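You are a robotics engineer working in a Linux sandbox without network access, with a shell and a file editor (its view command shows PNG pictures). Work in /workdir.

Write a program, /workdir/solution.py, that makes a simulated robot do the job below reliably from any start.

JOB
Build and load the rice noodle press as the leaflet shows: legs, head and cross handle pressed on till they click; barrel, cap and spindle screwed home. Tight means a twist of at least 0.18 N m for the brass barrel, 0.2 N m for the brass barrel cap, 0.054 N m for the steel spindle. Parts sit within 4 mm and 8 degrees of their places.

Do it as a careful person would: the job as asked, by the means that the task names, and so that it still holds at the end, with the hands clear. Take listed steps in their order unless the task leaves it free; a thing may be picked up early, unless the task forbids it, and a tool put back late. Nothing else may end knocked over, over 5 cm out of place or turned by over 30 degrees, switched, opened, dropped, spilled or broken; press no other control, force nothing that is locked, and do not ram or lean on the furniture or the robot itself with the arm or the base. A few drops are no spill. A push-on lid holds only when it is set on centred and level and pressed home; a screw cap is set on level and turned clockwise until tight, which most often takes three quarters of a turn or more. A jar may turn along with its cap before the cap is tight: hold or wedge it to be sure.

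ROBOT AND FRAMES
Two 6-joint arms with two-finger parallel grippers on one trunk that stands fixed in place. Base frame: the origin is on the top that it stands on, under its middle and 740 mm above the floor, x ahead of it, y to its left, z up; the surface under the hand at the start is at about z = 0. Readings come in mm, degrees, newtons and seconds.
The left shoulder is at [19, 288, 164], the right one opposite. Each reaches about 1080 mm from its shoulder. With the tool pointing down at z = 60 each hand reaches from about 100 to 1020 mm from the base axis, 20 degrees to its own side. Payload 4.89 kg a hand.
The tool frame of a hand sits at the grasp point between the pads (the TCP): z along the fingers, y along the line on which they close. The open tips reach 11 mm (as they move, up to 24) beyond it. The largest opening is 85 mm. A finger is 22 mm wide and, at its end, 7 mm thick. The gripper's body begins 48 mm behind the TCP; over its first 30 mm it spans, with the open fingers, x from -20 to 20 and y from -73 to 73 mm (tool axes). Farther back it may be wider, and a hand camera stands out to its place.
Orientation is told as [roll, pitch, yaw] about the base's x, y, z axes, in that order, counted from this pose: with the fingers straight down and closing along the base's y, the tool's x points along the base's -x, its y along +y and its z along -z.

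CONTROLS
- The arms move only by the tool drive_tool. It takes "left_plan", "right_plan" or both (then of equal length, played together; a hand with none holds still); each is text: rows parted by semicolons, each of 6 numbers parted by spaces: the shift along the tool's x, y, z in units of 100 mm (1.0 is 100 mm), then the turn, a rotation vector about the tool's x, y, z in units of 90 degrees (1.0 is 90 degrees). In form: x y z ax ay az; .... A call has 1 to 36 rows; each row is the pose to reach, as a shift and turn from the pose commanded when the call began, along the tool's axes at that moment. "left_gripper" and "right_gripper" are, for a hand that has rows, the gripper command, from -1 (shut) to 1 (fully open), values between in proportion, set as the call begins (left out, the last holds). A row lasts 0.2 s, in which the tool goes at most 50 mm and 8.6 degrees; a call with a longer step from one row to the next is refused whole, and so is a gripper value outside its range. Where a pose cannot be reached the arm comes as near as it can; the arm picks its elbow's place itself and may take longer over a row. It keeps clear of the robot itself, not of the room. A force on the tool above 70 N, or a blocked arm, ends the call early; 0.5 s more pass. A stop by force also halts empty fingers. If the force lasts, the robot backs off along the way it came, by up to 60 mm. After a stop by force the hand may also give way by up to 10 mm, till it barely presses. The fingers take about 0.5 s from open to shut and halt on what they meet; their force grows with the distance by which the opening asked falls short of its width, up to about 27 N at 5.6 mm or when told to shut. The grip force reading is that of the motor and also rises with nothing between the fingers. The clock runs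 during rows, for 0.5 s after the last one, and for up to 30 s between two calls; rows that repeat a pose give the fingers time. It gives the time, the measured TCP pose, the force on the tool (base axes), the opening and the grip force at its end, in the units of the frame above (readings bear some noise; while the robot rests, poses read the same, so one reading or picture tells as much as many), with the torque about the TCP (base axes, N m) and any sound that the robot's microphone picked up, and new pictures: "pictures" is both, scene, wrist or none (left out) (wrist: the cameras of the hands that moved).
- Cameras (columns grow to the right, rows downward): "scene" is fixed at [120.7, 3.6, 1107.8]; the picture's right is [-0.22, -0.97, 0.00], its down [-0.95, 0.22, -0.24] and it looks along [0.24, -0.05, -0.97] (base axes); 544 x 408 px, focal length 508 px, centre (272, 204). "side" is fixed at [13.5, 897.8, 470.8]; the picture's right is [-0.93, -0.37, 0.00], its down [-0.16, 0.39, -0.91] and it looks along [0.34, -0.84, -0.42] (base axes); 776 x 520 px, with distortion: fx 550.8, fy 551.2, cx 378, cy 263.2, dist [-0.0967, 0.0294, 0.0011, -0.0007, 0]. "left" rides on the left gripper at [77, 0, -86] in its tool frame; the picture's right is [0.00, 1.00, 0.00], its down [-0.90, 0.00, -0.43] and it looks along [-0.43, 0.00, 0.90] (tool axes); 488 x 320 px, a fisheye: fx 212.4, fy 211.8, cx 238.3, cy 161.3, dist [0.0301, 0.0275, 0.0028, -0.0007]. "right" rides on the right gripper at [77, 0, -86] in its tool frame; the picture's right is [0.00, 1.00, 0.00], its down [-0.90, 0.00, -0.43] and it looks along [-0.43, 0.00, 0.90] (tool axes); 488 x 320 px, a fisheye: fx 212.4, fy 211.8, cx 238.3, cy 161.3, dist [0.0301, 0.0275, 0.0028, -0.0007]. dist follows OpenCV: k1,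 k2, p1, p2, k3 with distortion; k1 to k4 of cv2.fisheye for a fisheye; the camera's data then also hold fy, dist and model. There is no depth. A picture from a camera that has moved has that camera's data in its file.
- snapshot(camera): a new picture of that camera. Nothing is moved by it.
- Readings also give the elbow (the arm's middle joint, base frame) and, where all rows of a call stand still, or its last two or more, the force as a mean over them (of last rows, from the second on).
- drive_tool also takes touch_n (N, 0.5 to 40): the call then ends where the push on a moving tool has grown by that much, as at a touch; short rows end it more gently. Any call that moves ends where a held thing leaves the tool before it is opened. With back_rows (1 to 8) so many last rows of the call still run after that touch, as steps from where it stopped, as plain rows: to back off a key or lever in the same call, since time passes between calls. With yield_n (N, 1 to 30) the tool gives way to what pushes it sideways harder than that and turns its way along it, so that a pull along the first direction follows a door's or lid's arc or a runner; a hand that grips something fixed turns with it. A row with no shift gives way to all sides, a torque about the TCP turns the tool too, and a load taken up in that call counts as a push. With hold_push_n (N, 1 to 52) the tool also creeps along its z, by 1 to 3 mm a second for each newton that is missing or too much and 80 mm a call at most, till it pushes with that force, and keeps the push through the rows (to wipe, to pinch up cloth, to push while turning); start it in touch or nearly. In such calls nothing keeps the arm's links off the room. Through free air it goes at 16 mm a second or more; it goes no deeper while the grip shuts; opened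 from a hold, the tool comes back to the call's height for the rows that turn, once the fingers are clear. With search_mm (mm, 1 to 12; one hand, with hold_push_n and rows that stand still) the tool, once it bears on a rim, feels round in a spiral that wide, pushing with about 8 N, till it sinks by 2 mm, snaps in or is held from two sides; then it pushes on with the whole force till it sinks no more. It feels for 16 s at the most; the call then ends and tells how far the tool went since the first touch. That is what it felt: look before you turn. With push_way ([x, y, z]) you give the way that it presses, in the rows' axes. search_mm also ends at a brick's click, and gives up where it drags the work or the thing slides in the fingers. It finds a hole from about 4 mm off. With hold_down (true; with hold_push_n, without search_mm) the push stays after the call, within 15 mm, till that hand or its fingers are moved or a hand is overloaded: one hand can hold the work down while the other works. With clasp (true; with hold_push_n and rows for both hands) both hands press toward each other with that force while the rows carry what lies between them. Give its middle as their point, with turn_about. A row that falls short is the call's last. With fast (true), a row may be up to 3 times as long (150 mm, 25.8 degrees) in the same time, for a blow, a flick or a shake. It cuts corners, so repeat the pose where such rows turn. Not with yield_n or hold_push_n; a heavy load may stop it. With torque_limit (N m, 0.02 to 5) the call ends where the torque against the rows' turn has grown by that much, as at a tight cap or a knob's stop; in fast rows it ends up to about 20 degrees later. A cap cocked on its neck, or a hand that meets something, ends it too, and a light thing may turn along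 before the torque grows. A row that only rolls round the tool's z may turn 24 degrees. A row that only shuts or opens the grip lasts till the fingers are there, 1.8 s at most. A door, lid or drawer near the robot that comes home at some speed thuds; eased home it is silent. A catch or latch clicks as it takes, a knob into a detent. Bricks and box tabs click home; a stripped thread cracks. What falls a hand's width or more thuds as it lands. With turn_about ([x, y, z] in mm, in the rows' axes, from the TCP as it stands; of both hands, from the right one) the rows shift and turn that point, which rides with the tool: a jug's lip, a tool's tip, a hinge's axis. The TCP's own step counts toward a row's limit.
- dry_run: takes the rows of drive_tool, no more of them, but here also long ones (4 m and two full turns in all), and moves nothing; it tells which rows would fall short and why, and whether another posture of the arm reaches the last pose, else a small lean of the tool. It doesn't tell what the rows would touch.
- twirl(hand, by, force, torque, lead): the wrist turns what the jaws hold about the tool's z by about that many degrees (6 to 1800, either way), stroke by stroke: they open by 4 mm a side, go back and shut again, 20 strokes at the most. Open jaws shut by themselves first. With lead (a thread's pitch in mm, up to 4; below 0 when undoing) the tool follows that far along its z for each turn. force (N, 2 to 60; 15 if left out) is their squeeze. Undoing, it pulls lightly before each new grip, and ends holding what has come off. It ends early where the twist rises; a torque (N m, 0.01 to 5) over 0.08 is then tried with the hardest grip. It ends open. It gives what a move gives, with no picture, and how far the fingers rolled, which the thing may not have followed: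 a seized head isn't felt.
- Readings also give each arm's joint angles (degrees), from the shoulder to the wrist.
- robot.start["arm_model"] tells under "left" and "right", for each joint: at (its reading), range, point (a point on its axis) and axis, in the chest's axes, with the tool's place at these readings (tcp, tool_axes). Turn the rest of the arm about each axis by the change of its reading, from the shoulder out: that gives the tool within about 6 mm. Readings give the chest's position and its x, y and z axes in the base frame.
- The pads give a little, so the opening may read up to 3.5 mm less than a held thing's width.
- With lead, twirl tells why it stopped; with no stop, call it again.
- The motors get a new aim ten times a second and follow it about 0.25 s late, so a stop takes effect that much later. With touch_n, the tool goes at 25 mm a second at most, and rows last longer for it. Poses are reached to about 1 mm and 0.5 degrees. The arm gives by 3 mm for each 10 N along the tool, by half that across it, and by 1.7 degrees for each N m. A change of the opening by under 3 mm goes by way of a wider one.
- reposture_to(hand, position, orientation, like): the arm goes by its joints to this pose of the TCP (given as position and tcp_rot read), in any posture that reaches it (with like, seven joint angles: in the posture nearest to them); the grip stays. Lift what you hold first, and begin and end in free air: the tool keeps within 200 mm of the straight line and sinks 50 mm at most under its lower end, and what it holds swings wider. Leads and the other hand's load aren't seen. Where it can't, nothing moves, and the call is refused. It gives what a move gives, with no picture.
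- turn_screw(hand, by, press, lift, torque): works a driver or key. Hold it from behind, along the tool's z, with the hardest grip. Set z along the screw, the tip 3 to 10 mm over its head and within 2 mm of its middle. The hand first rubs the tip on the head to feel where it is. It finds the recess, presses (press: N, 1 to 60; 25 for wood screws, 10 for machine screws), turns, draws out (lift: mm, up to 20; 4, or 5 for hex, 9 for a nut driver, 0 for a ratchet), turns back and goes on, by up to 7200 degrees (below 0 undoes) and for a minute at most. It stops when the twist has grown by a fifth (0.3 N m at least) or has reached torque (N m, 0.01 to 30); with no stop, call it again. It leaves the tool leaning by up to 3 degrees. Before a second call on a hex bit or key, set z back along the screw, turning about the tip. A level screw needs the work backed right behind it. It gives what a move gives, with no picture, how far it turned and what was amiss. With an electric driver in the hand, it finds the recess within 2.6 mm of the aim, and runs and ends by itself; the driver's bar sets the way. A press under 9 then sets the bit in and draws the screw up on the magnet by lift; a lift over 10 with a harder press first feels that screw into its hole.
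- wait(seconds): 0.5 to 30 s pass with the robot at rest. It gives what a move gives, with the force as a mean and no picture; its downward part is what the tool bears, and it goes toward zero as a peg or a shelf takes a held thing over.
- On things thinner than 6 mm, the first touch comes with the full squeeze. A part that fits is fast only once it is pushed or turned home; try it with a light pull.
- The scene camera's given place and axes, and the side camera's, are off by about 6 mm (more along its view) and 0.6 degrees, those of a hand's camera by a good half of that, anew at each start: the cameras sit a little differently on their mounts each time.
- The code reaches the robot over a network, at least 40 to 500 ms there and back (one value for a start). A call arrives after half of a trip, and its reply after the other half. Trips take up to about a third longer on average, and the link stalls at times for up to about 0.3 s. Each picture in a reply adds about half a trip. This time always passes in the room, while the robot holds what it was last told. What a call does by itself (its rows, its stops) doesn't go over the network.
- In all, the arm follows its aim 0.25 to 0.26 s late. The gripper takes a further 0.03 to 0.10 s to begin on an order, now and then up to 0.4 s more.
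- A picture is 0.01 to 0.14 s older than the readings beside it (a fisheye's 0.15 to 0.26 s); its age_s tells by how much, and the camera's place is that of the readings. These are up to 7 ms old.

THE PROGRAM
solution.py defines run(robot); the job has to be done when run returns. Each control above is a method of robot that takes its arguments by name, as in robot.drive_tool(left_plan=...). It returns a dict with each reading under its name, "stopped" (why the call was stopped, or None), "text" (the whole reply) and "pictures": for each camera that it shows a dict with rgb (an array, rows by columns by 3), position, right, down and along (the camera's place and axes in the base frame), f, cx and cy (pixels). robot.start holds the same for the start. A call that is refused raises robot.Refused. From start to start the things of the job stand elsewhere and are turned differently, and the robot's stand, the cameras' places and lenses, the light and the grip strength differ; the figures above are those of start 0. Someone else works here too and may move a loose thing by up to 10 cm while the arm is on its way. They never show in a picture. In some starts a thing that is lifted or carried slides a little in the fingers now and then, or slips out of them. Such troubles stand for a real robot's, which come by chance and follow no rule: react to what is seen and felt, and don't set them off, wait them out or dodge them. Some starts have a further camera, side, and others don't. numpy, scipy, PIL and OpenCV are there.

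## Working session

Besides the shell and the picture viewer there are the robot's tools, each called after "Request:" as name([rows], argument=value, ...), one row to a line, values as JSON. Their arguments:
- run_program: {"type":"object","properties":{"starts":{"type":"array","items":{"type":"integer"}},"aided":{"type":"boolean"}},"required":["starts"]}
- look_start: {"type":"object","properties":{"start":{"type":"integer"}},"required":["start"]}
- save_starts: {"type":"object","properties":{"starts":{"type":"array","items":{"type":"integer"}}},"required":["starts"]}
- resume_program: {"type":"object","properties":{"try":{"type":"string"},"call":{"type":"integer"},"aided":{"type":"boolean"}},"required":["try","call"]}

Start 0 reads:
clock: 0.0
left_position: [546.1, 128.1, 326.4]
left_tcp_rot: [0.0, 0.0, 0.1]
left_contact_force: [1.1, 1.4, 0.7]
left_torque: [-0.01, 0.0, 0.04]
left_grip_width: 85.0
left_finger_force: 0.0
left_joint angles: [17.3, 8.0, 0.0, 84.4, 92.4, 90.0, 17.3]
left_elbow: [113.9, 394.4, 584.9]
right_position: [527.7, -373.2, 340.0]
right_tcp_rot: [-0.2, -0.1, 0.1]
right_contact_force: [-0.8, 0.0, 0.5]
right_torque: [-0.01, 0.02, 0.02]
right_grip_width: 85.2
right_finger_force: 0.0
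right_joint angles: [-10.8, -5.7, 0.0, 96.4, 90.9, 90.2, -10.8]
right_elbow: [21.0, -402.5, 585.8]
chest position: [0.0, -0.0, 164.1]
chest axes: [[1.0, 0.0004, 0.0], [-0.0004, 1.0, 0.0], [0.0, 0.0, 1.0]]
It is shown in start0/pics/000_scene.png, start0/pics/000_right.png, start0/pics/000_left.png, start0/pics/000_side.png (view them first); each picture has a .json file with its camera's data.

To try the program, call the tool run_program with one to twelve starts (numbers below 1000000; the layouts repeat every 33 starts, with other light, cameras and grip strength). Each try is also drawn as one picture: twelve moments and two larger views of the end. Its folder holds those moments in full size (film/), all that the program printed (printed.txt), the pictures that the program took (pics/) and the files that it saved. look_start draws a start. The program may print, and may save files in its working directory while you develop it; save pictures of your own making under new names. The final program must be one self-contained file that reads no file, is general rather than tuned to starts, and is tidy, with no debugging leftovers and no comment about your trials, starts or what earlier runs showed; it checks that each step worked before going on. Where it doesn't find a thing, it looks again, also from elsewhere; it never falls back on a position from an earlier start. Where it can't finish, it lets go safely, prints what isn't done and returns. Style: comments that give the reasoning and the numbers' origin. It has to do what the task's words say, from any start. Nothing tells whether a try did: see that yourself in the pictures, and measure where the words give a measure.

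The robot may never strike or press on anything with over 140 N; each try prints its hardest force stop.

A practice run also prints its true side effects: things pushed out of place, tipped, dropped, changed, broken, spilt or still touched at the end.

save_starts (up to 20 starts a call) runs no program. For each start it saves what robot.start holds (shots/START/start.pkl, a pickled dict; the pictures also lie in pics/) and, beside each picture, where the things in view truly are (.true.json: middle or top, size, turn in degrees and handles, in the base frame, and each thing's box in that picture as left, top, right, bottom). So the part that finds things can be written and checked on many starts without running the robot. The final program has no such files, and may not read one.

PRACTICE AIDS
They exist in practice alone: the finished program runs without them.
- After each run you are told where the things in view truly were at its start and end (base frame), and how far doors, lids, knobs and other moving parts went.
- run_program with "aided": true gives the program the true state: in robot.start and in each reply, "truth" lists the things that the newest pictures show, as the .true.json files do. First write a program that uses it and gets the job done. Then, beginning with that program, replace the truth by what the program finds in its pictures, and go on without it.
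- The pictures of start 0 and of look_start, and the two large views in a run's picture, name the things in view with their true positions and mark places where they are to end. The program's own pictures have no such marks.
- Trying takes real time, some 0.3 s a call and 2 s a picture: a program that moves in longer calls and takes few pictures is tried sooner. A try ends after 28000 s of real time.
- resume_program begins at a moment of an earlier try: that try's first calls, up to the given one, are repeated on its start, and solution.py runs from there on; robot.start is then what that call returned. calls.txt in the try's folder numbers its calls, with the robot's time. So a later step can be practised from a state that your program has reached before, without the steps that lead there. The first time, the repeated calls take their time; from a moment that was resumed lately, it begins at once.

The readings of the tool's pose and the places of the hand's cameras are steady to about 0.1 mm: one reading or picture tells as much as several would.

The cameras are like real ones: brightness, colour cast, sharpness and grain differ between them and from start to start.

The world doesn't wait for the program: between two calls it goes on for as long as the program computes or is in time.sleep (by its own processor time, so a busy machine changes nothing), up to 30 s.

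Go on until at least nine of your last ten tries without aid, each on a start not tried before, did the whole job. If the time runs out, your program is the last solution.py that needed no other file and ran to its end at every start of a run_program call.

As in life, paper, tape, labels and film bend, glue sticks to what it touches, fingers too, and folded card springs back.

```bash
cd /workdir; ls -laR . | head -50; nproc; free -g; python3 -c "import numpy, scipy, cv2, PIL; print(numpy.__version__, scipy.__version__, cv2.__version__, PIL.__version__)"; python3 --version
```

```text
.:
total 16
drwxr-xr-x  4 agent agent 4096 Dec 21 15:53 .
drwxr-xr-x 22 root  root  4096 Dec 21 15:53 ..
drwxr-xr-x  2 agent agent 4096 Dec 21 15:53 pics
drwxr-xr-x  3 agent agent 4096 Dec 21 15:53 start0

./pics:
total 8
drwxr-xr-x 2 agent agent 4096 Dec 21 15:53 .
drwxr-xr-x 4 agent agent 4096 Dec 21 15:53 ..

./start0:
total 12
drwxr-xr-x 3 agent agent 4096 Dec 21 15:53 .
drwxr-xr-x 4 agent agent 4096 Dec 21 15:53 ..
drwxr-xr-x 2 agent agent 4096 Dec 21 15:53 pics

./start0/pics:
total 1236
drwxr-xr-x 2 agent agent   4096 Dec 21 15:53 .
drwxr-xr-x 3 agent agent   4096 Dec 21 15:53 ..
-rw-r--r-- 1 agent agent    268 Jan  1  1970 000_left.json
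-rw-r--r-- 1 agent agent 235566 Jan  1  1970 000_left.png
-rw-r--r-- 1 agent agent    269 Jan  1  1970 000_right.json
-rw-r--r-- 1 agent agent 207692 Jan  1  1970 000_right.png
-rw-r--r-- 1 agent agent    195 Jan  1  1970 000_scene.json
-rw-r--r-- 1 agent agent 301183 Jan  1  1970 000_scene.png
-rw-r--r-- 1 agent agent    274 Jan  1  1970 000_side.json
-rw-r--r-- 1 agent agent 490557 Jan  1  1970 000_side.png
2
               total        used        free      shared  buff/cache   available
Mem:               3           0           3           0           0           3
Swap:              0           0           0
2.3.5 1.16.1 4.12.0 12.3.0
Python 3.13.15
```

View /workdir/start0/pics/000_scene.png

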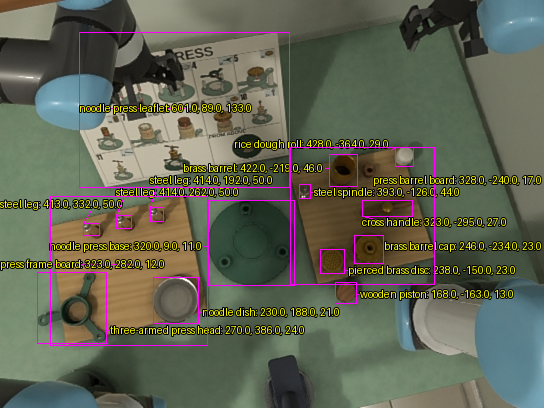

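View /workdir/start0/pics/000_side.png

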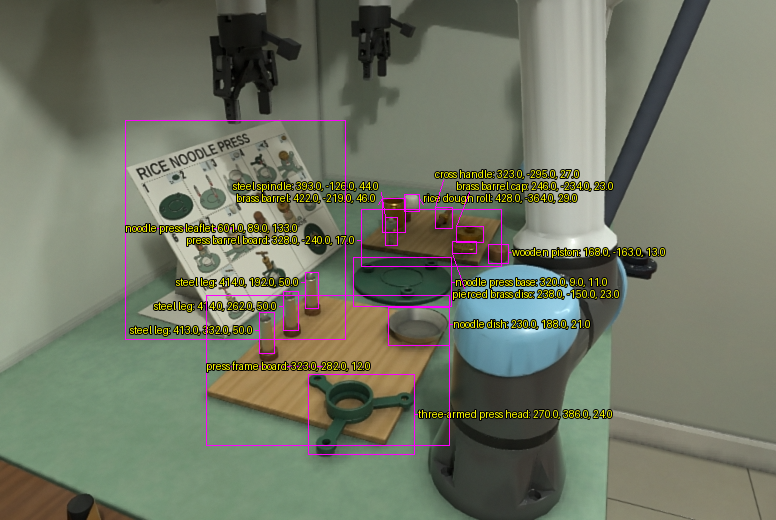

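View /workdir/start0/pics/000_left.png

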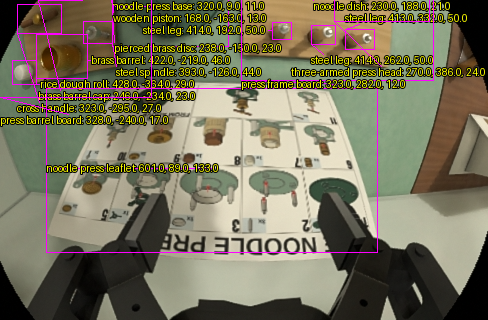

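View /workdir/start0/pics/000_right.png

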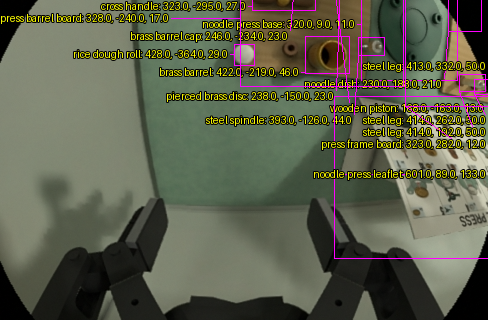

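Request:
save_starts(starts=[0,1,2,3,4,5,6,7,8,9,10,11,12,13,14,15,16,17,18,19])

```text
shots/0: start.pkl, pics/000_scene.true.json, pics/000_right.true.json, pics/000_left.true.json, pics/000_side.true.json
shots/1: start.pkl, pics/000_scene.true.json, pics/000_right.true.json, pics/000_left.true.json, pics/000_side.true.json
shots/2: start.pkl, pics/000_scene.true.json, pics/000_right.true.json, pics/000_left.true.json, pics/000_side.true.json
shots/3: start.pkl, pics/000_scene.true.json, pics/000_right.true.json, pics/000_left.true.json, pics/000_side.true.json
shots/4: start.pkl, pics/000_scene.true.json, pics/000_right.true.json, pics/000_left.true.json, pics/000_side.true.json
shots/5: start.pkl, pics/000_scene.true.json, pics/000_right.true.json, pics/000_left.true.json, pics/000_side.true.json
shots/6: start.pkl, pics/000_scene.true.json, pics/000_right.true.json, pics/000_left.true.json, pics/000_side.true.json
shots/7: start.pkl, pics/000_scene.true.json, pics/000_right.true.json, pics/000_left.true.json, pics/000_side.true.json
shots/8: start.pkl, pics/000_scene.true.json, pics/000_right.true.json, pics/000_left.true.json, pics/000_side.true.json
shots/9: start.pkl, pics/000_scene.true.json, pics/000_right.true.json, pics/000_left.true.json, pics/000_side.true.json
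shots/10: start.pkl, pics/000_scene.true.json, pics/000_right.true.json, pics/000_left.true.json, pics/000_side.true.json
shots/11: start.pkl, pics/000_scene.true.json, pics/000_right.true.json, pics/000_left.true.json, pics/000_side.true.json
shots/12: start.pkl, pics/000_scene.true.json, pics/000_right.true.json, pics/000_left.true.json, pics/000_side.true.json
shots/13: start.pkl, pics/000_scene.true.json, pics/000_right.true.json, pics/000_left.true.json, pics/000_side.true.json
shots/14: start.pkl, pics/000_scene.true.json, pics/000_right.true.json, pics/000_left.true.json, pics/000_side.true.json
shots/15: start.pkl, pics/000_scene.true.json, pics/000_right.true.json, pics/000_left.true.json, pics/000_side.true.json
shots/16: start.pkl, pics/000_scene.true.json, pics/000_right.true.json, pics/000_left.true.json, pics/000_side.true.json
shots/17: start.pkl, pics/000_scene.true.json, pics/000_right.true.json, pics/000_left.true.json, pics/000_side.true.json
shots/18: start.pkl, pics/000_scene.true.json, pics/000_right.true.json, pics/000_left.true.json, pics/000_side.true.json
shots/19: start.pkl, pics/000_scene.true.json, pics/000_right.true.json, pics/000_left.true.json, pics/000_side.true.json
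```

```bash
cd /workdir; cat start0/pics/*.json; echo; ls -R shots | head -40; cat shots/0/pics/*scene*.true.json; which gcc g++ cc; pip list 2>/dev/null
```

```text
{"position": [469.6, 128.2, 411.7], "right": [-0.0011, 1.0, -0.0014], "down": [0.903, 0.0015, 0.4296], "along": [0.4296, -0.0008, -0.903], "f": 212.4, "cx": 238.3, "cy": 161.3, "fy": 211.8, "dist": [0.0301, 0.0275, 0.0028, -0.0007], "model": "fisheye", "age_s": 0.219}{"position": [450.6, -372.2, 425.5], "right": [-0.0015, 1.0, -0.004], "down": [0.9026, 0.0031, 0.4305], "along": [0.4305, -0.003, -0.9026], "f": 212.4, "cx": 238.3, "cy": 161.3, "fy": 211.8, "dist": [0.0301, 0.0275, 0.0028, -0.0007], "model": "fisheye", "age_s": 0.223}{"position": [120.7, 3.6, 1107.8], "right": [-0.2236, -0.9747, 0.0], "down": [-0.9451, 0.2169, -0.2445], "along": [0.2383, -0.0547, -0.9696], "f": 508.2, "cx": 272.0, "cy": 204.0, "age_s": 0.072}{"position": [13.5, 897.8, 470.8], "right": [-0.9285, -0.3712, 0.0], "down": [-0.1561, 0.3904, -0.9073], "along": [0.3368, -0.8425, -0.4205], "f": 550.8, "cx": 378.0, "cy": 263.2, "fy": 551.2, "dist": [-0.0967, 0.0294, 0.0011, -0.0007, 0], "model": "radial", "age_s": 0.045}
shots:
0
1
10
11
12
13
14
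15
16
17
18
19
2
3
4
5
6
7
8
9

shots/0:
pics
start.pkl

shots/0/pics:
000_left.json
000_left.png
000_left.true.json
000_right.json
000_right.png
000_right.true.json
000_scene.json
000_scene.png
000_scene.true.json
000_side.json
000_side.png
000_side.true.json

{"time_s": 0.0, "things": [{"name": "noodle press base", "centre": [320.0, 9.0, 11.0], "size": [188.0, 188.0, 21.0], "yaw": -93.0, "tilt": 0, "foot_top_z": [0.0, 21.0], "box": [208, 200, 294, 285]}, {"name": "noodle dish", "centre": [230.0, 188.0, 21.0], "size": [92.0, 90.0, 18.0], "yaw": -143.0, "tilt": 0, "foot_top_z": [12.0, 30.0], "box": [153, 277, 198, 323]}, {"name": "pierced brass disc", "centre": [238.0, -150.0, 23.0], "size": [50.0, 50.0, 6.0], "yaw": -90.0, "tilt": 0, "foot_top_z": [20.0, 26.0], "box": [320, 249, 344, 273]}, {"name": "rice dough roll", "centre": [428.0, -364.0, 29.0], "size": [37.0, 36.0, 34.0], "yaw": -73.0, "tilt": 0, "foot_top_z": [12.0, 46.0], "box": [395, 147, 413, 166]}, {"name": "wooden piston", "centre": [168.0, -163.0, 13.0], "size": [41.0, 41.0, 26.0], "yaw": 173.0, "tilt": 0, "foot_top_z": [0.0, 26.0], "box": [335, 282, 356, 303]}, {"name": "steel leg", "centre": [413.0, 332.0, 50.0], "size": [17.0, 17.0, 72.0], "yaw": -89.0, "tilt": 0, "foot_top_z": [14.0, 86.0], "box": [83, 223, 99, 235]}, {"name": "steel leg", "centre": [414.0, 262.0, 50.0], "size": [17.0, 17.0, 72.0], "yaw": -89.0, "tilt": 0, "foot_top_z": [14.0, 86.0], "box": [116, 215, 131, 228]}, {"name": "steel leg", "centre": [414.0, 192.0, 50.0], "size": [17.0, 17.0, 72.0], "yaw": -89.0, "tilt": 0, "foot_top_z": [14.0, 86.0], "box": [150, 207, 163, 221]}, {"name": "three-armed press head", "centre": [270.0, 386.0, 24.0], "size": [149.0, 132.0, 23.0], "yaw": -118.0, "tilt": 0, "foot_top_z": [12.0, 35.0], "box": [37, 272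, 106, 343]}, {"name": "brass barrel", "centre": [422.0, -219.0, 46.0], "size": [51.0, 51.0, 68.0], "yaw": 165.0, "tilt": 0, "foot_top_z": [12.0, 80.0], "box": [329, 154, 357, 186]}, {"name": "brass barrel cap", "centre": [246.0, -234.0, 23.0], "size": [60.0, 60.0, 22.0], "yaw": -135.0, "tilt": 0, "foot_top_z": [12.0, 34.0], "box": [354, 235, 383, 263]}, {"name": "steel spindle", "centre": [393.0, -126.0, 44.0], "size": [23.0, 23.0, 64.0], "yaw": 117.0, "tilt": 0, "foot_top_z": [12.0, 76.0], "box": [299, 184, 310, 198]}, {"name": "cross handle", "centre": [323.0, -295.0, 27.0], "size": [110.0, 22.0, 16.0], "yaw": -90.0, "tilt": 0, "foot_top_z": [19.0, 35.0], "box": [362, 200, 412, 216]}, {"name": "noodle press leaflet", "centre": [601.0, 89.0, 133.0], "size": [420.0, 193.0, 265.0], "yaw": -92.0, "tilt": 0, "foot_top_z": [0.0, 265.0], "box": [79, 32, 289, 187]}, {"name": "press barrel board", "centre": [328.0, -240.0, 17.0], "size": [260.0, 260.0, 34.0], "yaw": -90.0, "tilt": 0, "foot_top_z": [0.0, 34.0], "box": [290, 147, 434, 284]}, {"name": "press frame board", "centre": [323.0, 282.0, 12.0], "size": [300.0, 260.0, 24.0], "yaw": -89.0, "tilt": 0, "foot_top_z": [0.0, 24.0], "box": [50, 196, 207, 345]}]}which: no gcc in (/usr/local/sbin:/usr/local/bin:/usr/sbin:/usr/bin:/sbin:/bin)
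which: no g++ in (/usr/local/sbin:/usr/local/bin:/usr/sbin:/usr/bin:/sbin:/bin)
which: no cc in (/usr/local/sbin:/usr/local/bin:/usr/sbin:/usr/bin:/sbin:/bin)
```

Request:
save_starts(starts=[20,21,22,23,24,25,26,27,28,29,30,31,32,33,34,35,36,37,38,39])

```text
shots/20: start.pkl, pics/000_scene.true.json, pics/000_right.true.json, pics/000_left.true.json, pics/000_side.true.json
shots/21: start.pkl, pics/000_scene.true.json, pics/000_right.true.json, pics/000_left.true.json, pics/000_side.true.json
shots/22: start.pkl, pics/000_scene.true.json, pics/000_right.true.json, pics/000_left.true.json, pics/000_side.true.json
shots/23: start.pkl, pics/000_scene.true.json, pics/000_right.true.json, pics/000_left.true.json, pics/000_side.true.json
shots/24: start.pkl, pics/000_scene.true.json, pics/000_right.true.json, pics/000_left.true.json, pics/000_side.true.json
shots/25: start.pkl, pics/000_scene.true.json, pics/000_right.true.json, pics/000_left.true.json, pics/000_side.true.json
shots/26: start.pkl, pics/000_scene.true.json, pics/000_right.true.json, pics/000_left.true.json, pics/000_side.true.json
shots/27: start.pkl, pics/000_scene.true.json, pics/000_right.true.json, pics/000_left.true.json, pics/000_side.true.json
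shots/28: start.pkl, pics/000_scene.true.json, pics/000_right.true.json, pics/000_left.true.json, pics/000_side.true.json
shots/29: start.pkl, pics/000_scene.true.json, pics/000_right.true.json, pics/000_left.true.json, pics/000_side.true.json
shots/30: start.pkl, pics/000_scene.true.json, pics/000_right.true.json, pics/000_left.true.json, pics/000_side.true.json
shots/31: start.pkl, pics/000_scene.true.json, pics/000_right.true.json, pics/000_left.true.json, pics/000_side.true.json
shots/32: start.pkl, pics/000_scene.true.json, pics/000_right.true.json, pics/000_left.true.json, pics/000_side.true.json
shots/33: start.pkl, pics/000_scene.true.json, pics/000_right.true.json, pics/000_left.true.json, pics/000_side.true.json
shots/34: start.pkl, pics/000_scene.true.json, pics/000_right.true.json, pics/000_left.true.json, pics/000_side.true.json
shots/35: start.pkl, pics/000_scene.true.json, pics/000_right.true.json, pics/000_left.true.json, pics/000_side.true.json
shots/36: start.pkl, pics/000_scene.true.json, pics/000_right.true.json, pics/000_left.true.json, pics/000_side.true.json
shots/37: start.pkl, pics/000_scene.true.json, pics/000_right.true.json, pics/000_left.true.json, pics/000_side.true.json
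shots/38: start.pkl, pics/000_scene.true.json, pics/000_right.true.json, pics/000_left.true.json, pics/000_side.true.json
shots/39: start.pkl, pics/000_scene.true.json, pics/000_right.true.json, pics/000_left.true.json, pics/000_side.true.json
```

```bash
cd /workdir; python3 -c "
import pickle
s=pickle.load(open('shots/0/start.pkl','rb'))
for k,v in s.items():
    if k=='pictures':
        for c,p in v.items(): print(c,{kk:(vv if kk!='rgb' else vv.shape) for kk,vv in p.items()})
    else: print(k,':',v)
"
python3 -c "
from PIL import Image
for a in (0,1):
    W=Image.new('RGB',(544*3,408*3))
    for i in range(9):
        W.paste(Image.open(f'shots/{a*9+i}/pics/000_scene.png'),((i%3)*544,(i//3)*408))
    W.save(f'/tmp/m{a}.png')
"
```

```text
stopped : None
text : clock: 0.0
left_position: [546.1, 128.1, 326.4]
left_tcp_rot: [0.0, 0.0, 0.1]
left_contact_force: [1.1, 1.4, 0.7]
left_torque: [-0.01, 0.0, 0.04]
left_grip_width: 85.0
left_finger_force: 0.0
left_joint angles: [17.3, 8.0, 0.0, 84.4, 92.4, 90.0, 17.3]
left_elbow: [113.9, 394.4, 584.9]
right_position: [527.7, -373.2, 340.0]
right_tcp_rot: [-0.2, -0.1, 0.1]
right_contact_force: [-0.8, 0.0, 0.5]
right_torque: [-0.01, 0.02, 0.02]
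right_grip_width: 85.2
right_finger_force: 0.0
right_joint angles: [-10.8, -5.7, 0.0, 96.4, 90.9, 90.2, -10.8]
right_elbow: [21.0, -402.5, 585.8]
chest position: [0.0, -0.0, 164.1]
chest axes: [[1.0, 0.0004, 0.0], [-0.0004, 1.0, 0.0], [0.0, 0.0, 1.0]]
clock : 0.0
left_position : [546.1, 128.1, 326.4]
left_tcp_rot : [0.0, 0.0, 0.1]
left_contact_force : [1.1, 1.4, 0.7]
left_torque : [-0.01, 0.0, 0.04]
left_grip_width : 85.0
left_finger_force : 0.0
left_joint angles : [17.3, 8.0, 0.0, 84.4, 92.4, 90.0, 17.3]
left_elbow : [113.9, 394.4, 584.9]
right_position : [527.7, -373.2, 340.0]
right_tcp_rot : [-0.2, -0.1, 0.1]
right_contact_force : [-0.8, 0.0, 0.5]
right_torque : [-0.01, 0.02, 0.02]
right_grip_width : 85.2
right_finger_force : 0.0
right_joint angles : [-10.8, -5.7, 0.0, 96.4, 90.9, 90.2, -10.8]
right_elbow : [21.0, -402.5, 585.8]
chest position : [0.0, -0.0, 164.1]
chest axes : [[1.0, 0.0004, 0.0], [-0.0004, 1.0, 0.0], [0.0, 0.0, 1.0]]
scene {'position': array([ 120.7,    3.6, 1107.8]), 'right': array([-0.2236, -0.9747,  0.    ]), 'down': array([-0.9451,  0.2169, -0.2445]), 'along': array([ 0.2383, -0.0547, -0.9696]), 'f': 508.2, 'cx': 272.0, 'cy': 204.0, 'age_s': 0.072, 'rgb': (408, 544, 3)}
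right {'position': array([ 450.6, -372.2,  425.5]), 'right': array([-0.0015,  1.    , -0.004 ]), 'down': array([0.9026, 0.0031, 0.4305]), 'along': array([ 0.4305, -0.003 , -0.9026]), 'f': 212.4, 'cx': 238.3, 'cy': 161.3, 'fy': 211.8, 'dist': array([ 0.0301,  0.0275,  0.0028, -0.0007]), 'model': 'fisheye', 'age_s': 0.223, 'rgb': (320, 488, 3)}
left {'position': array([469.6, 128.2, 411.7]), 'right': array([-0.0011,  1.    , -0.0014]), 'down': array([0.903 , 0.0015, 0.4296]), 'along': array([ 4.296e-01, -8.000e-04, -9.030e-01]), 'f': 212.4, 'cx': 238.3, 'cy': 161.3, 'fy': 211.8, 'dist': array([ 0.0301,  0.0275,  0.0028, -0.0007]), 'model': 'fisheye', 'age_s': 0.219, 'rgb': (320, 488, 3)}
side {'position': array([ 13.5, 897.8, 470.8]), 'right': array([-0.9285, -0.3712,  0.    ]), 'down': array([-0.1561,  0.3904, -0.9073]), 'along': array([ 0.3368, -0.8425, -0.4205]), 'f': 550.8, 'cx': 378.0, 'cy': 263.2, 'fy': 551.2, 'dist': array([-0.0967,  0.0294,  0.0011, -0.0007,  0.    ]), 'model': 'radial', 'age_s': 0.045, 'rgb': (520, 776, 3)}
arm_model : {'left': {'at': [17.31, 8.04, 0.0, 84.38, 92.44, 89.99, 17.35], 'range': [[-170.0, 170.0], [-95.0, 112.0], [0.0, 0.0], [2.0, 164.0], [-66.0, 273.0], [-170.0, 170.0], [-175.0, 175.0]], 'point': [[60.0, 420.0, 0.0], [18.9, 288.3, 0.0], [18.9, 288.3, 0.0], [114.6, 395.6, 420.9], [488.5, 279.1, 404.3], [450.7, 157.8, 404.3], [546.2, 128.0, 304.4]], 'axis': [[0.0, 0.0, -1.0], [0.2976, 0.9547, 0.0], [0.0, 0.0, 0.0], [0.2976, 0.9547, 0.0], [-0.2976, -0.9547, 0.0], [0.9547, -0.2976, 0.0004], [-0.0003, 0.0004, 1.0]], 'slides': [False, False, False, False, False, False, False], 'tcp': [546.3, 128.0, 162.3], 'tool_axes': [[-1.0, -0.0006, -0.0003], [-0.0006, 1.0, -0.0004], [0.0003, -0.0004, -1.0]]}, 'right': {'at': [-10.78, -5.67, 0.0, 96.44, 90.87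, 90.16, -10.84], 'range': [[-170.0, 170.0], [-95.0, 112.0], [0.0, 0.0], [2.0, 164.0], [-66.0, 273.0], [-170.0, 170.0], [-175.0, 175.0]], 'point': [[60.0, -420.0, 0.0], [85.8, -284.4, 0.0], [85.8, -284.4, 0.0], [20.0, -405.3, 423.0], [405.1, -478.6, 417.7], [428.9, -353.8, 417.7], [527.2, -372.9, 317.9]], 'axis': [[0.0, 0.0, 1.0], [0.1871, 0.9823, 0.0], [0.0, 0.0, 0.0], [0.1871, 0.9823, 0.0], [-0.1871, -0.9823, 0.0], [-0.9823, 0.1871, -0.0019], [0.0013, -0.0031, -1.0]], 'slides': [False, False, False, False, False, False, False], 'tcp': [527.4, -373.3, 175.8], 'tool_axes': [[-1.0, -0.001, -0.0013], [-0.001, 1.0, -0.0031], [0.0013, -0.0031, -1.0]]}}
```

View /tmp/m0.png

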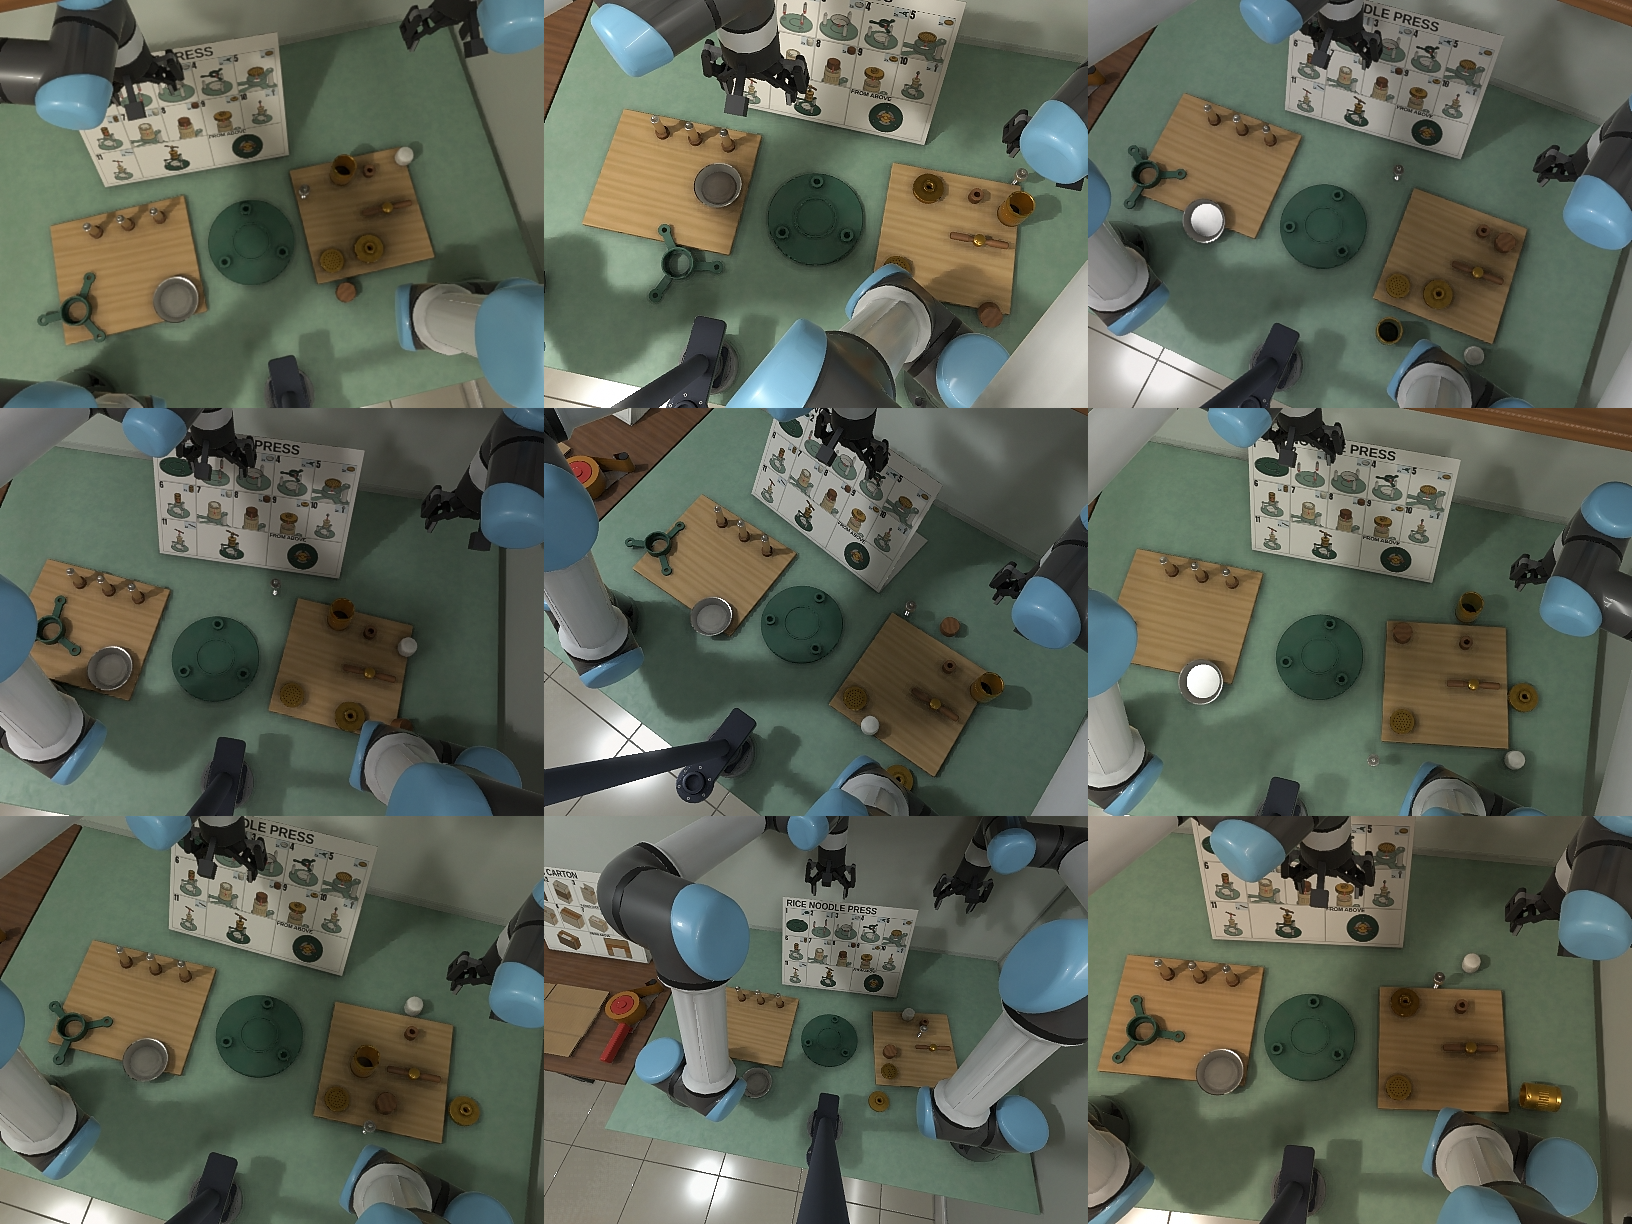

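```bash
cd /workdir; cat > truth.py <<'E'
import json,glob,pickle
def truth(s):
    out={}
    for f in sorted(glob.glob(f'/workdir/shots/{s}/pics/*.true.json')):
        for t in json.load(open(f))['things']:
            L=out.setdefault(t['name'],[])
            if not any(u['centre']==t['centre'] for u in L): L.append(t)
    return out
def start(s): return pickle.load(open(f'/workdir/shots/{s}/start.pkl','rb'))
E
python3 -c "
from truth import *
T=[truth(s) for s in range(35)]
names=sorted({n for t in T for n in t})
print(names)
for n in ['noodle press base','noodle dish','rice dough roll','wooden piston','three-armed press head','brass barrel','brass barrel cap','steel spindle']:
    print(n)
    for s in range(35):
        for t in T[s].get(n,[]): print('  ',s,*[int(v) for v in t['centre']],'|',*[int(v) for v in t['size']],'|',int(t['yaw']),t['tilt'],int(t['foot_top_z'][0]), end=';')
    print()
"
```

```text
['brass barrel', 'brass barrel cap', 'cross handle', 'noodle dish', 'noodle press base', 'noodle press leaflet', 'pierced brass disc', 'press barrel board', 'press frame board', 'rice dough roll', 'steel leg', 'steel spindle', 'three-armed press head', 'wooden piston']
noodle press base
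   0 320 9 11 | 188 188 21 | -93 0 0;   1 312 -130 11 | 188 188 21 | -81 0 0;   2 301 38 11 | 188 188 21 | -92 0 0;   3 245 78 11 | 188 188 21 | -83 0 0;   4 317 46 11 | 188 188 21 | -89 0 0;   5 337 11 11 | 188 188 21 | -94 0 0;   6 347 19 11 | 188 188 21 | -88 0 0;   7 275 28 11 | 188 188 21 | -97 0 0;   8 304 22 11 | 188 188 21 | -90 0 0;   9 299 25 11 | 188 188 21 | -86 0 0;   10 323 17 11 | 188 188 21 | -100 0 0;   11 324 -144 11 | 188 188 21 | -87 0 0;   12 300 -78 11 | 188 188 21 | -94 0 0;   13 263 94 11 | 188 188 21 | -89 0 0;   14 282 21 11 | 188 188 21 | -90 0 0;   15 341 -86 11 | 188 188 21 | -87 0 0;   16 336 -22 11 | 188 188 21 | -102 0 0;   17 312 13 11 | 188 188 21 | -84 0 0;   18 333 42 11 | 188 188 21 | -88 0 0;   19 265 75 11 | 188 188 21 | -78 0 0;   20 306 35 11 | 188 188 21 | -85 0 0;   21 347 27 11 | 188 188 21 | -99 0 0;   22 319 -76 11 | 188 188 21 | -83 0 0;   23 342 34 11 | 188 188 21 | -93 0 0;   24 339 20 11 | 188 188 21 | -84 0 0;   25 270 12 11 | 188 188 21 | -92 0 0;   26 329 28 11 | 188 188 21 | -91 0 0;   27 283 37 11 | 188 188 21 | -90 0 0;   28 252 27 11 | 188 188 21 | -17 0 0;   29 258 -76 11 | 188 188 21 | -7 0 0;   30 288 35 11 | 188 188 21 | -90 0 0;   31 296 67 11 | 188 188 21 | -94 0 0;   32 313 22 11 | 188 188 21 | -84 0 0;   33 320 9 11 | 188 188 21 | -93 0 0;   34 312 -130 11 | 188 188 21 | -81 0 0;
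noodle dish
   0 230 188 21 | 92 90 18 | -143 0 12;   1 333 71 21 | 92 90 18 | -54 0 12;   2 207 272 20 | 92 90 18 | 136 20 -10;   3 179 287 21 | 92 90 18 | -118 0 12;   4 207 218 21 | 92 90 18 | 111 0 12;   5 224 237 19 | 92 90 18 | 142 16 -8;   6 220 227 21 | 92 90 18 | 21 0 12;   7 90 225 9 | 92 90 18 | -95 0 0;   8 205 186 21 | 92 90 18 | -174 0 12;   9 243 217 21 | 92 90 18 | 123 0 12;   10 179 275 17 | 92 90 18 | 170 14 -3;   11 180 48 15 | 92 90 18 | 21 10 -4;   12 280 278 21 | 92 90 18 | 90 0 12;   13 155 272 21 | 92 90 18 | 27 0 12;   14 313 212 21 | 92 90 18 | 106 0 12;   15 154 188 16 | 92 90 18 | 46 11 -5;   16 318 171 21 | 92 90 18 | -1 0 12;   17 219 255 21 | 92 90 18 | 153 20 -8;   18 238 245 21 | 92 90 18 | 13 0 12;   19 227 291 21 | 92 90 18 | -91 0 12;   20 531 395 9 | 92 90 18 | 169 0 0;   21 273 211 21 | 92 90 18 | -86 0 12;   22 331 140 21 | 92 90 18 | 77 0 12;   23 194 281 19 | 92 90 18 | 154 16 -7;   24 219 230 21 | 92 90 18 | 18 0 12;   25 96 235 9 | 92 90 18 | -15 0 0;   26 243 195 21 | 92 90 18 | 174 0 12;   27 275 219 21 | 92 90 18 | -111 0 12;   28 220 243 21 | 92 90 18 | 3 0 12;   29 235 108 21 | 92 90 18 | -95 0 12;   30 325 210 21 | 92 90 18 | -132 0 12;   31 491 367 9 | 92 90 18 | -150 0 0;   32 181 219 16 | 92 90 18 | -179 12 -3;   33 230 188 21 | 92 90 18 | -143 0 12;   34 333 71 21 | 92 90 18 | -54 0 12;
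rice dough roll
   0 428 -364 29 | 37 36 34 | -73 0 12;   1 179 -369 17 | 37 36 34 | -176 0 0;   2 174 -353 17 | 37 36 34 | 84 0 0;   3 331 -321 29 | 37 36 34 | 55 0 12;   4 207 -207 29 | 37 36 34 | -178 0 12;   5 214 -425 17 | 37 36 34 | -106 0 0;   6 502 -287 17 | 37 36 34 | 137 0 0;   7 403 -224 29 | 37 36 34 | 148 0 12;   8 500 -304 17 | 37 36 34 | -108 0 0;   9 340 -189 29 | 37 36 34 | 66 0 12;   10 317 -178 29 | 37 36 34 | 63 0 12;   11 174 -406 18 | 37 36 34 | -85 90 -6;   12 337 -285 29 | 37 36 34 | -115 0 12;   13 392 -296 29 | 37 36 34 | 162 0 12;   14 165 -141 17 | 37 36 34 | -93 0 0;   15 402 -490 17 | 37 36 34 | -179 0 0;   16 169 -215 17 | 37 36 34 | 126 0 0;   17 164 -20 17 | 37 36 34 | 172 0 0;   18 154 1 17 | 37 36 34 | 112 0 0;   19 96 -68 17 | 37 36 34 | -15 0 0;   20 498 -257 17 | 37 36 34 | 24 0 0;   21 167 -337 17 | 37 36 34 | 31 0 0;   22 251 -392 29 | 37 36 34 | 29 0 12;   23 186 -185 17 | 37 36 34 | 79 0 0;   24 250 -354 29 | 37 36 34 | -163 0 12;   25 156 -226 29 | 37 36 34 | 24 0 12;   26 502 -216 18 | 37 36 34 | -86 90 -4;   27 324 -148 29 | 37 36 34 | -49 0 12;   28 324 -389 22 | 37 36 34 | 45 25 -5;   29 169 -354 17 | 37 36 34 | 93 0 0;   30 442 -203 29 | 37 36 34 | 159 0 12;   31 399 -314 29 | 37 36 34 | 162 0 12;   32 195 -408 17 | 37 36 34 | 86 0 0;   33 428 -364 29 | 37 36 34 | -73 0 12;   34 179 -369 17 | 37 36 34 | -176 0 0;
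wooden piston
   0 168 -163 13 | 41 41 26 | 173 0 0;   1 189 -481 21 | 41 41 26 | 35 34 -5;   2 416 -333 25 | 41 41 26 | 21 0 12;   3 159 -324 21 | 41 41 26 | 3 35 -3;   4 500 -236 13 | 41 41 26 | -86 0 0;   5 421 -152 25 | 41 41 26 | -24 0 12;   6 270 -271 25 | 41 41 26 | 88 0 12;   7 257 -169 25 | 41 41 26 | 86 0 12;   8 155 -295 13 | 41 41 26 | 17 0 0;   9 168 -250 13 | 41 41 26 | 53 0 0;   10 188 -251 21 | 41 41 26 | -38 32 -5;   11 257 -513 25 | 41 41 26 | -126 0 12;   12 219 -447 25 | 41 41 26 | -43 0 12;   13 163 -191 25 | 41 41 26 | -5 0 12;   14 211 -384 20 | 41 41 26 | 34 26 -4;   15 229 -354 25 | 41 41 26 | 101 0 12;   16 217 -454 13 | 41 41 26 | 114 0 0;   17 470 -333 19 | 41 41 26 | 124 24 -4;   18 212 -239 25 | 41 41 26 | 85 0 12;   19 446 -186 13 | 41 41 26 | 71 0 0;   20 212 -361 25 | 41 41 26 | 118 0 12;   21 172 -256 13 | 41 41 26 | 145 0 0;   22 211 -463 22 | 41 41 26 | -61 36 -5;   23 206 -266 21 | 41 41 26 | -34 32 -5;   24 165 -288 13 | 41 41 26 | -48 0 0;   25 362 -244 25 | 41 41 26 | -161 0 12;   26 263 -408 13 | 41 41 26 | -156 0 0;   27 271 -233 25 | 41 41 26 | -110 0 12;   28 275 -160 25 | 41 41 26 | 55 0 12;   29 164 -480 13 | 41 41 26 | 165 0 0;   30 479 -321 19 | 41 41 26 | 84 22 -2;   31 186 -378 13 | 41 41 26 | -50 0 0;   32 299 -171 25 | 41 41 26 | 176 0 12;   33 168 -163 13 | 41 41 26 | 173 0 0;   34 189 -481 21 | 41 41 26 | 35 34 -5;
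three-armed press head
   0 270 386 24 | 149 132 23 | -118 0 12;   1 170 89 17 | 149 132 23 | -173 8 -8;   2 257 454 24 | 149 132 23 | -33 0 12;   3 230 455 24 | 149 132 23 | 33 0 12;   4 297 443 24 | 149 132 23 | -93 0 12;   5 232 459 24 | 149 132 23 | 118 0 12;   6 228 406 24 | 149 132 23 | 89 0 12;   7 278 471 24 | 149 132 23 | 3 0 12;   8 293 368 24 | 149 132 23 | -63 0 12;   9 244 405 24 | 149 132 23 | -127 0 12;   10 302 431 24 | 149 132 23 | 56 0 12;   11 199 246 25 | 149 132 23 | -28 8 -1;   12 133 205 15 | 149 132 23 | 91 6 -6;   13 214 503 24 | 149 132 23 | -64 0 12;   14 281 379 24 | 149 132 23 | 37 0 12;   15 532 252 12 | 149 132 23 | -94 0 0;   16 218 368 24 | 149 132 23 | 119 0 12;   17 221 449 24 | 149 132 23 | 73 0 12;   18 272 419 24 | 149 132 23 | 82 0 12;   19 286 537 24 | 149 132 23 | -13 0 12;   20 254 381 24 | 149 132 23 | -71 0 12;   21 236 425 24 | 149 132 23 | 54 0 12;   22 468 385 20 | 149 132 23 | -20 8 -3;   23 295 448 24 | 149 132 23 | -76 0 12;   24 212 410 26 | 149 132 23 | -63 9 -1;   25 212 434 24 | 149 132 23 | 93 0 12;   26 236 413 24 | 149 132 23 | 63 0 12;   27 319 487 20 | 149 132 23 | -20 8 -4;   28 232 403 24 | 149 132 23 | -156 0 12;   29 403 384 20 | 149 132 23 | 37 9 -7;   30 294 442 24 | 149 132 23 | 137 0 12;   31 279 487 24 | 149 132 23 | 156 0 12;   32 234 430 24 | 149 132 23 | 177 0 12;   33 270 386 24 | 149 132 23 | -118 0 12;   34 170 89 17 | 149 132 23 | -173 8 -8;
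brass barrel
   0 422 -219 46 | 51 51 68 | 165 0 12;   1 392 -502 46 | 51 51 68 | 102 0 12;   2 148 -178 34 | 51 51 68 | -122 0 0;   3 373 -171 46 | 51 51 68 | 88 0 12;   4 409 -365 46 | 51 51 68 | 131 0 12;   5 507 -281 34 | 51 51 68 | 115 0 0;   6 337 -209 46 | 51 51 68 | 45 0 12;   7 91 -302 34 | 51 51 68 | -92 0 0;   8 221 -447 25 | 51 51 68 | -2 90 -5;   9 148 -159 34 | 51 51 68 | 149 0 0;   10 449 -183 46 | 51 51 68 | 28 0 12;   11 446 -371 46 | 51 51 68 | -146 0 12;   12 503 -340 34 | 51 51 68 | 66 0 0;   13 458 -129 25 | 51 51 68 | 90 90 -5;   14 220 -277 46 | 51 51 68 | 99 0 12;   15 391 -263 46 | 51 51 68 | -11 0 12;   16 500 -384 39 | 51 51 68 | -38 16 -3;   17 220 -332 46 | 51 51 68 | 102 0 12;   18 401 -442 25 | 51 51 68 | -3 90 -5;   19 259 -351 34 | 51 51 68 | -134 0 0;   20 411 -249 46 | 51 51 68 | 141 0 12;   21 408 -249 46 | 51 51 68 | 13 0 12;   22 138 -297 34 | 51 51 68 | -100 0 0;   23 392 -152 46 | 51 51 68 | -56 0 12;   24 402 -430 25 | 51 51 68 | -2 90 -5;   25 190 -409 34 | 51 51 68 | 13 0 0;   26 138 -98 34 | 51 51 68 | 126 0 0;   27 435 -203 46 | 51 51 68 | 127 0 12;   28 388 -165 46 | 51 51 68 | 129 0 12;   29 491 -350 34 | 51 51 68 | 96 0 0;   30 220 -400 39 | 51 51 68 | 4 16 -1;   31 92 -70 34 | 51 51 68 | 158 0 0;   32 149 -85 34 | 51 51 68 | 113 0 0;   33 422 -219 46 | 51 51 68 | 165 0 12;   34 392 -502 46 | 51 51 68 | 102 0 12;
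brass barrel cap
   0 246 -234 23 | 60 60 22 | -135 0 12;   1 412 -337 23 | 60 60 22 | -115 0 12;   2 259 -243 23 | 60 60 22 | -150 0 12;   3 166 -218 23 | 60 60 22 | -126 0 12;   4 151 -312 11 | 60 60 22 | -57 0 0;   5 345 -427 11 | 60 60 22 | 103 0 0;   6 305 -429 11 | 60 60 22 | -57 0 0;   7 100 -148 11 | 60 60 22 | -92 0 0;   8 394 -169 23 | 60 60 22 | 17 0 12;   9 254 -310 23 | 60 60 22 | 113 0 12;   10 417 -337 23 | 60 60 22 | 91 0 12;   11 155 -314 11 | 60 60 22 | -99 0 0;   12 156 -244 11 | 60 60 22 | 175 0 0;   13 103 82 11 | 60 60 22 | 91 0 0;   14 439 -378 19 | 60 60 22 | -18 17 -3;   15 250 -513 11 | 60 60 22 | 85 0 0;   16 397 -244 23 | 60 60 22 | -105 0 12;   17 429 -181 23 | 60 60 22 | 2 0 12;   18 448 -182 23 | 60 60 22 | -131 0 12;   19 270 -126 23 | 60 60 22 | 179 0 12;   20 146 -126 11 | 60 60 22 | 113 0 0;   21 324 -182 23 | 60 60 22 | -90 0 12;   22 493 -431 19 | 60 60 22 | 146 16 -3;   23 415 -358 23 | 60 60 22 | -75 0 12;   24 453 -153 23 | 60 60 22 | -143 0 12;   25 106 87 11 | 60 60 22 | -97 0 0;   26 332 -133 23 | 60 60 22 | -90 0 12;   27 510 -293 11 | 60 60 22 | 58 0 0;   28 406 -307 23 | 60 60 22 | 126 0 12;   29 431 -451 23 | 60 60 22 | 54 0 12;   30 152 -272 11 | 60 60 22 | 92 0 0;   31 319 -138 23 | 60 60 22 | -33 0 12;   32 417 -361 23 | 60 60 22 | 56 0 12;   33 246 -234 23 | 60 60 22 | -135 0 12;   34 412 -337 23 | 60 60 22 | -115 0 12;
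steel spindle
   0 393 -126 44 | 23 23 64 | 117 0 12;   1 464 -506 32 | 23 23 64 | -32 0 0;   2 468 -67 32 | 23 23 64 | 51 0 0;   3 418 -23 32 | 23 23 64 | -5 0 0;   4 477 -140 32 | 23 23 64 | -24 0 0;   5 147 -149 32 | 23 23 64 | 80 0 0;   6 210 -246 32 | 23 23 64 | 59 0 0;   7 336 -263 44 | 23 23 64 | -7 0 12;   8 444 -233 32 | 23 23 64 | 176 0 0;   9 170 -322 32 | 23 23 64 | -85 0 0;   10 208 -395 32 | 23 23 64 | 169 0 0;   11 449 -285 44 | 23 23 64 | -156 0 12;   12 341 -227 44 | 23 23 64 | -140 0 12;   13 119 -137 32 | 23 23 64 | 105 0 0;   14 384 -243 44 | 23 23 64 | -169 0 12;   15 387 -424 44 | 23 23 64 | 79 0 12;   16 416 -183 44 | 23 23 64 | 177 0 12;   17 317 -231 44 | 23 23 64 | -169 0 12;   18 161 -190 32 | 23 23 64 | -17 0 0;   19 122 -289 32 | 23 23 64 | 9 0 0;   20 499 -371 10 | 23 23 64 | -133 81 -9;   21 483 -138 32 | 23 23 64 | 176 0 0;   22 391 -392 44 | 23 23 64 | -18 0 12;   23 460 -223 44 | 23 23 64 | 173 0 12;   24 161 -218 32 | 23 23 64 | -154 0 0;   25 423 -74 32 | 23 23 64 | 60 0 0;   26 246 -187 44 | 23 23 64 | -74 0 12;   27 172 -311 32 | 23 23 64 | 40 0 0;   28 196 -380 32 | 23 23 64 | 176 0 0;   29 215 -311 44 | 23 23 64 | 109 0 12;   30 474 -139 32 | 23 23 64 | 104 0 0;   31 409 -73 32 | 23 23 64 | 103 0 0;   32 472 -289 32 | 23 23 64 | -134 0 0;   33 393 -126 44 | 23 23 64 | 117 0 12;   34 464 -506 32 | 23 23 64 | -32 0 0;
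```

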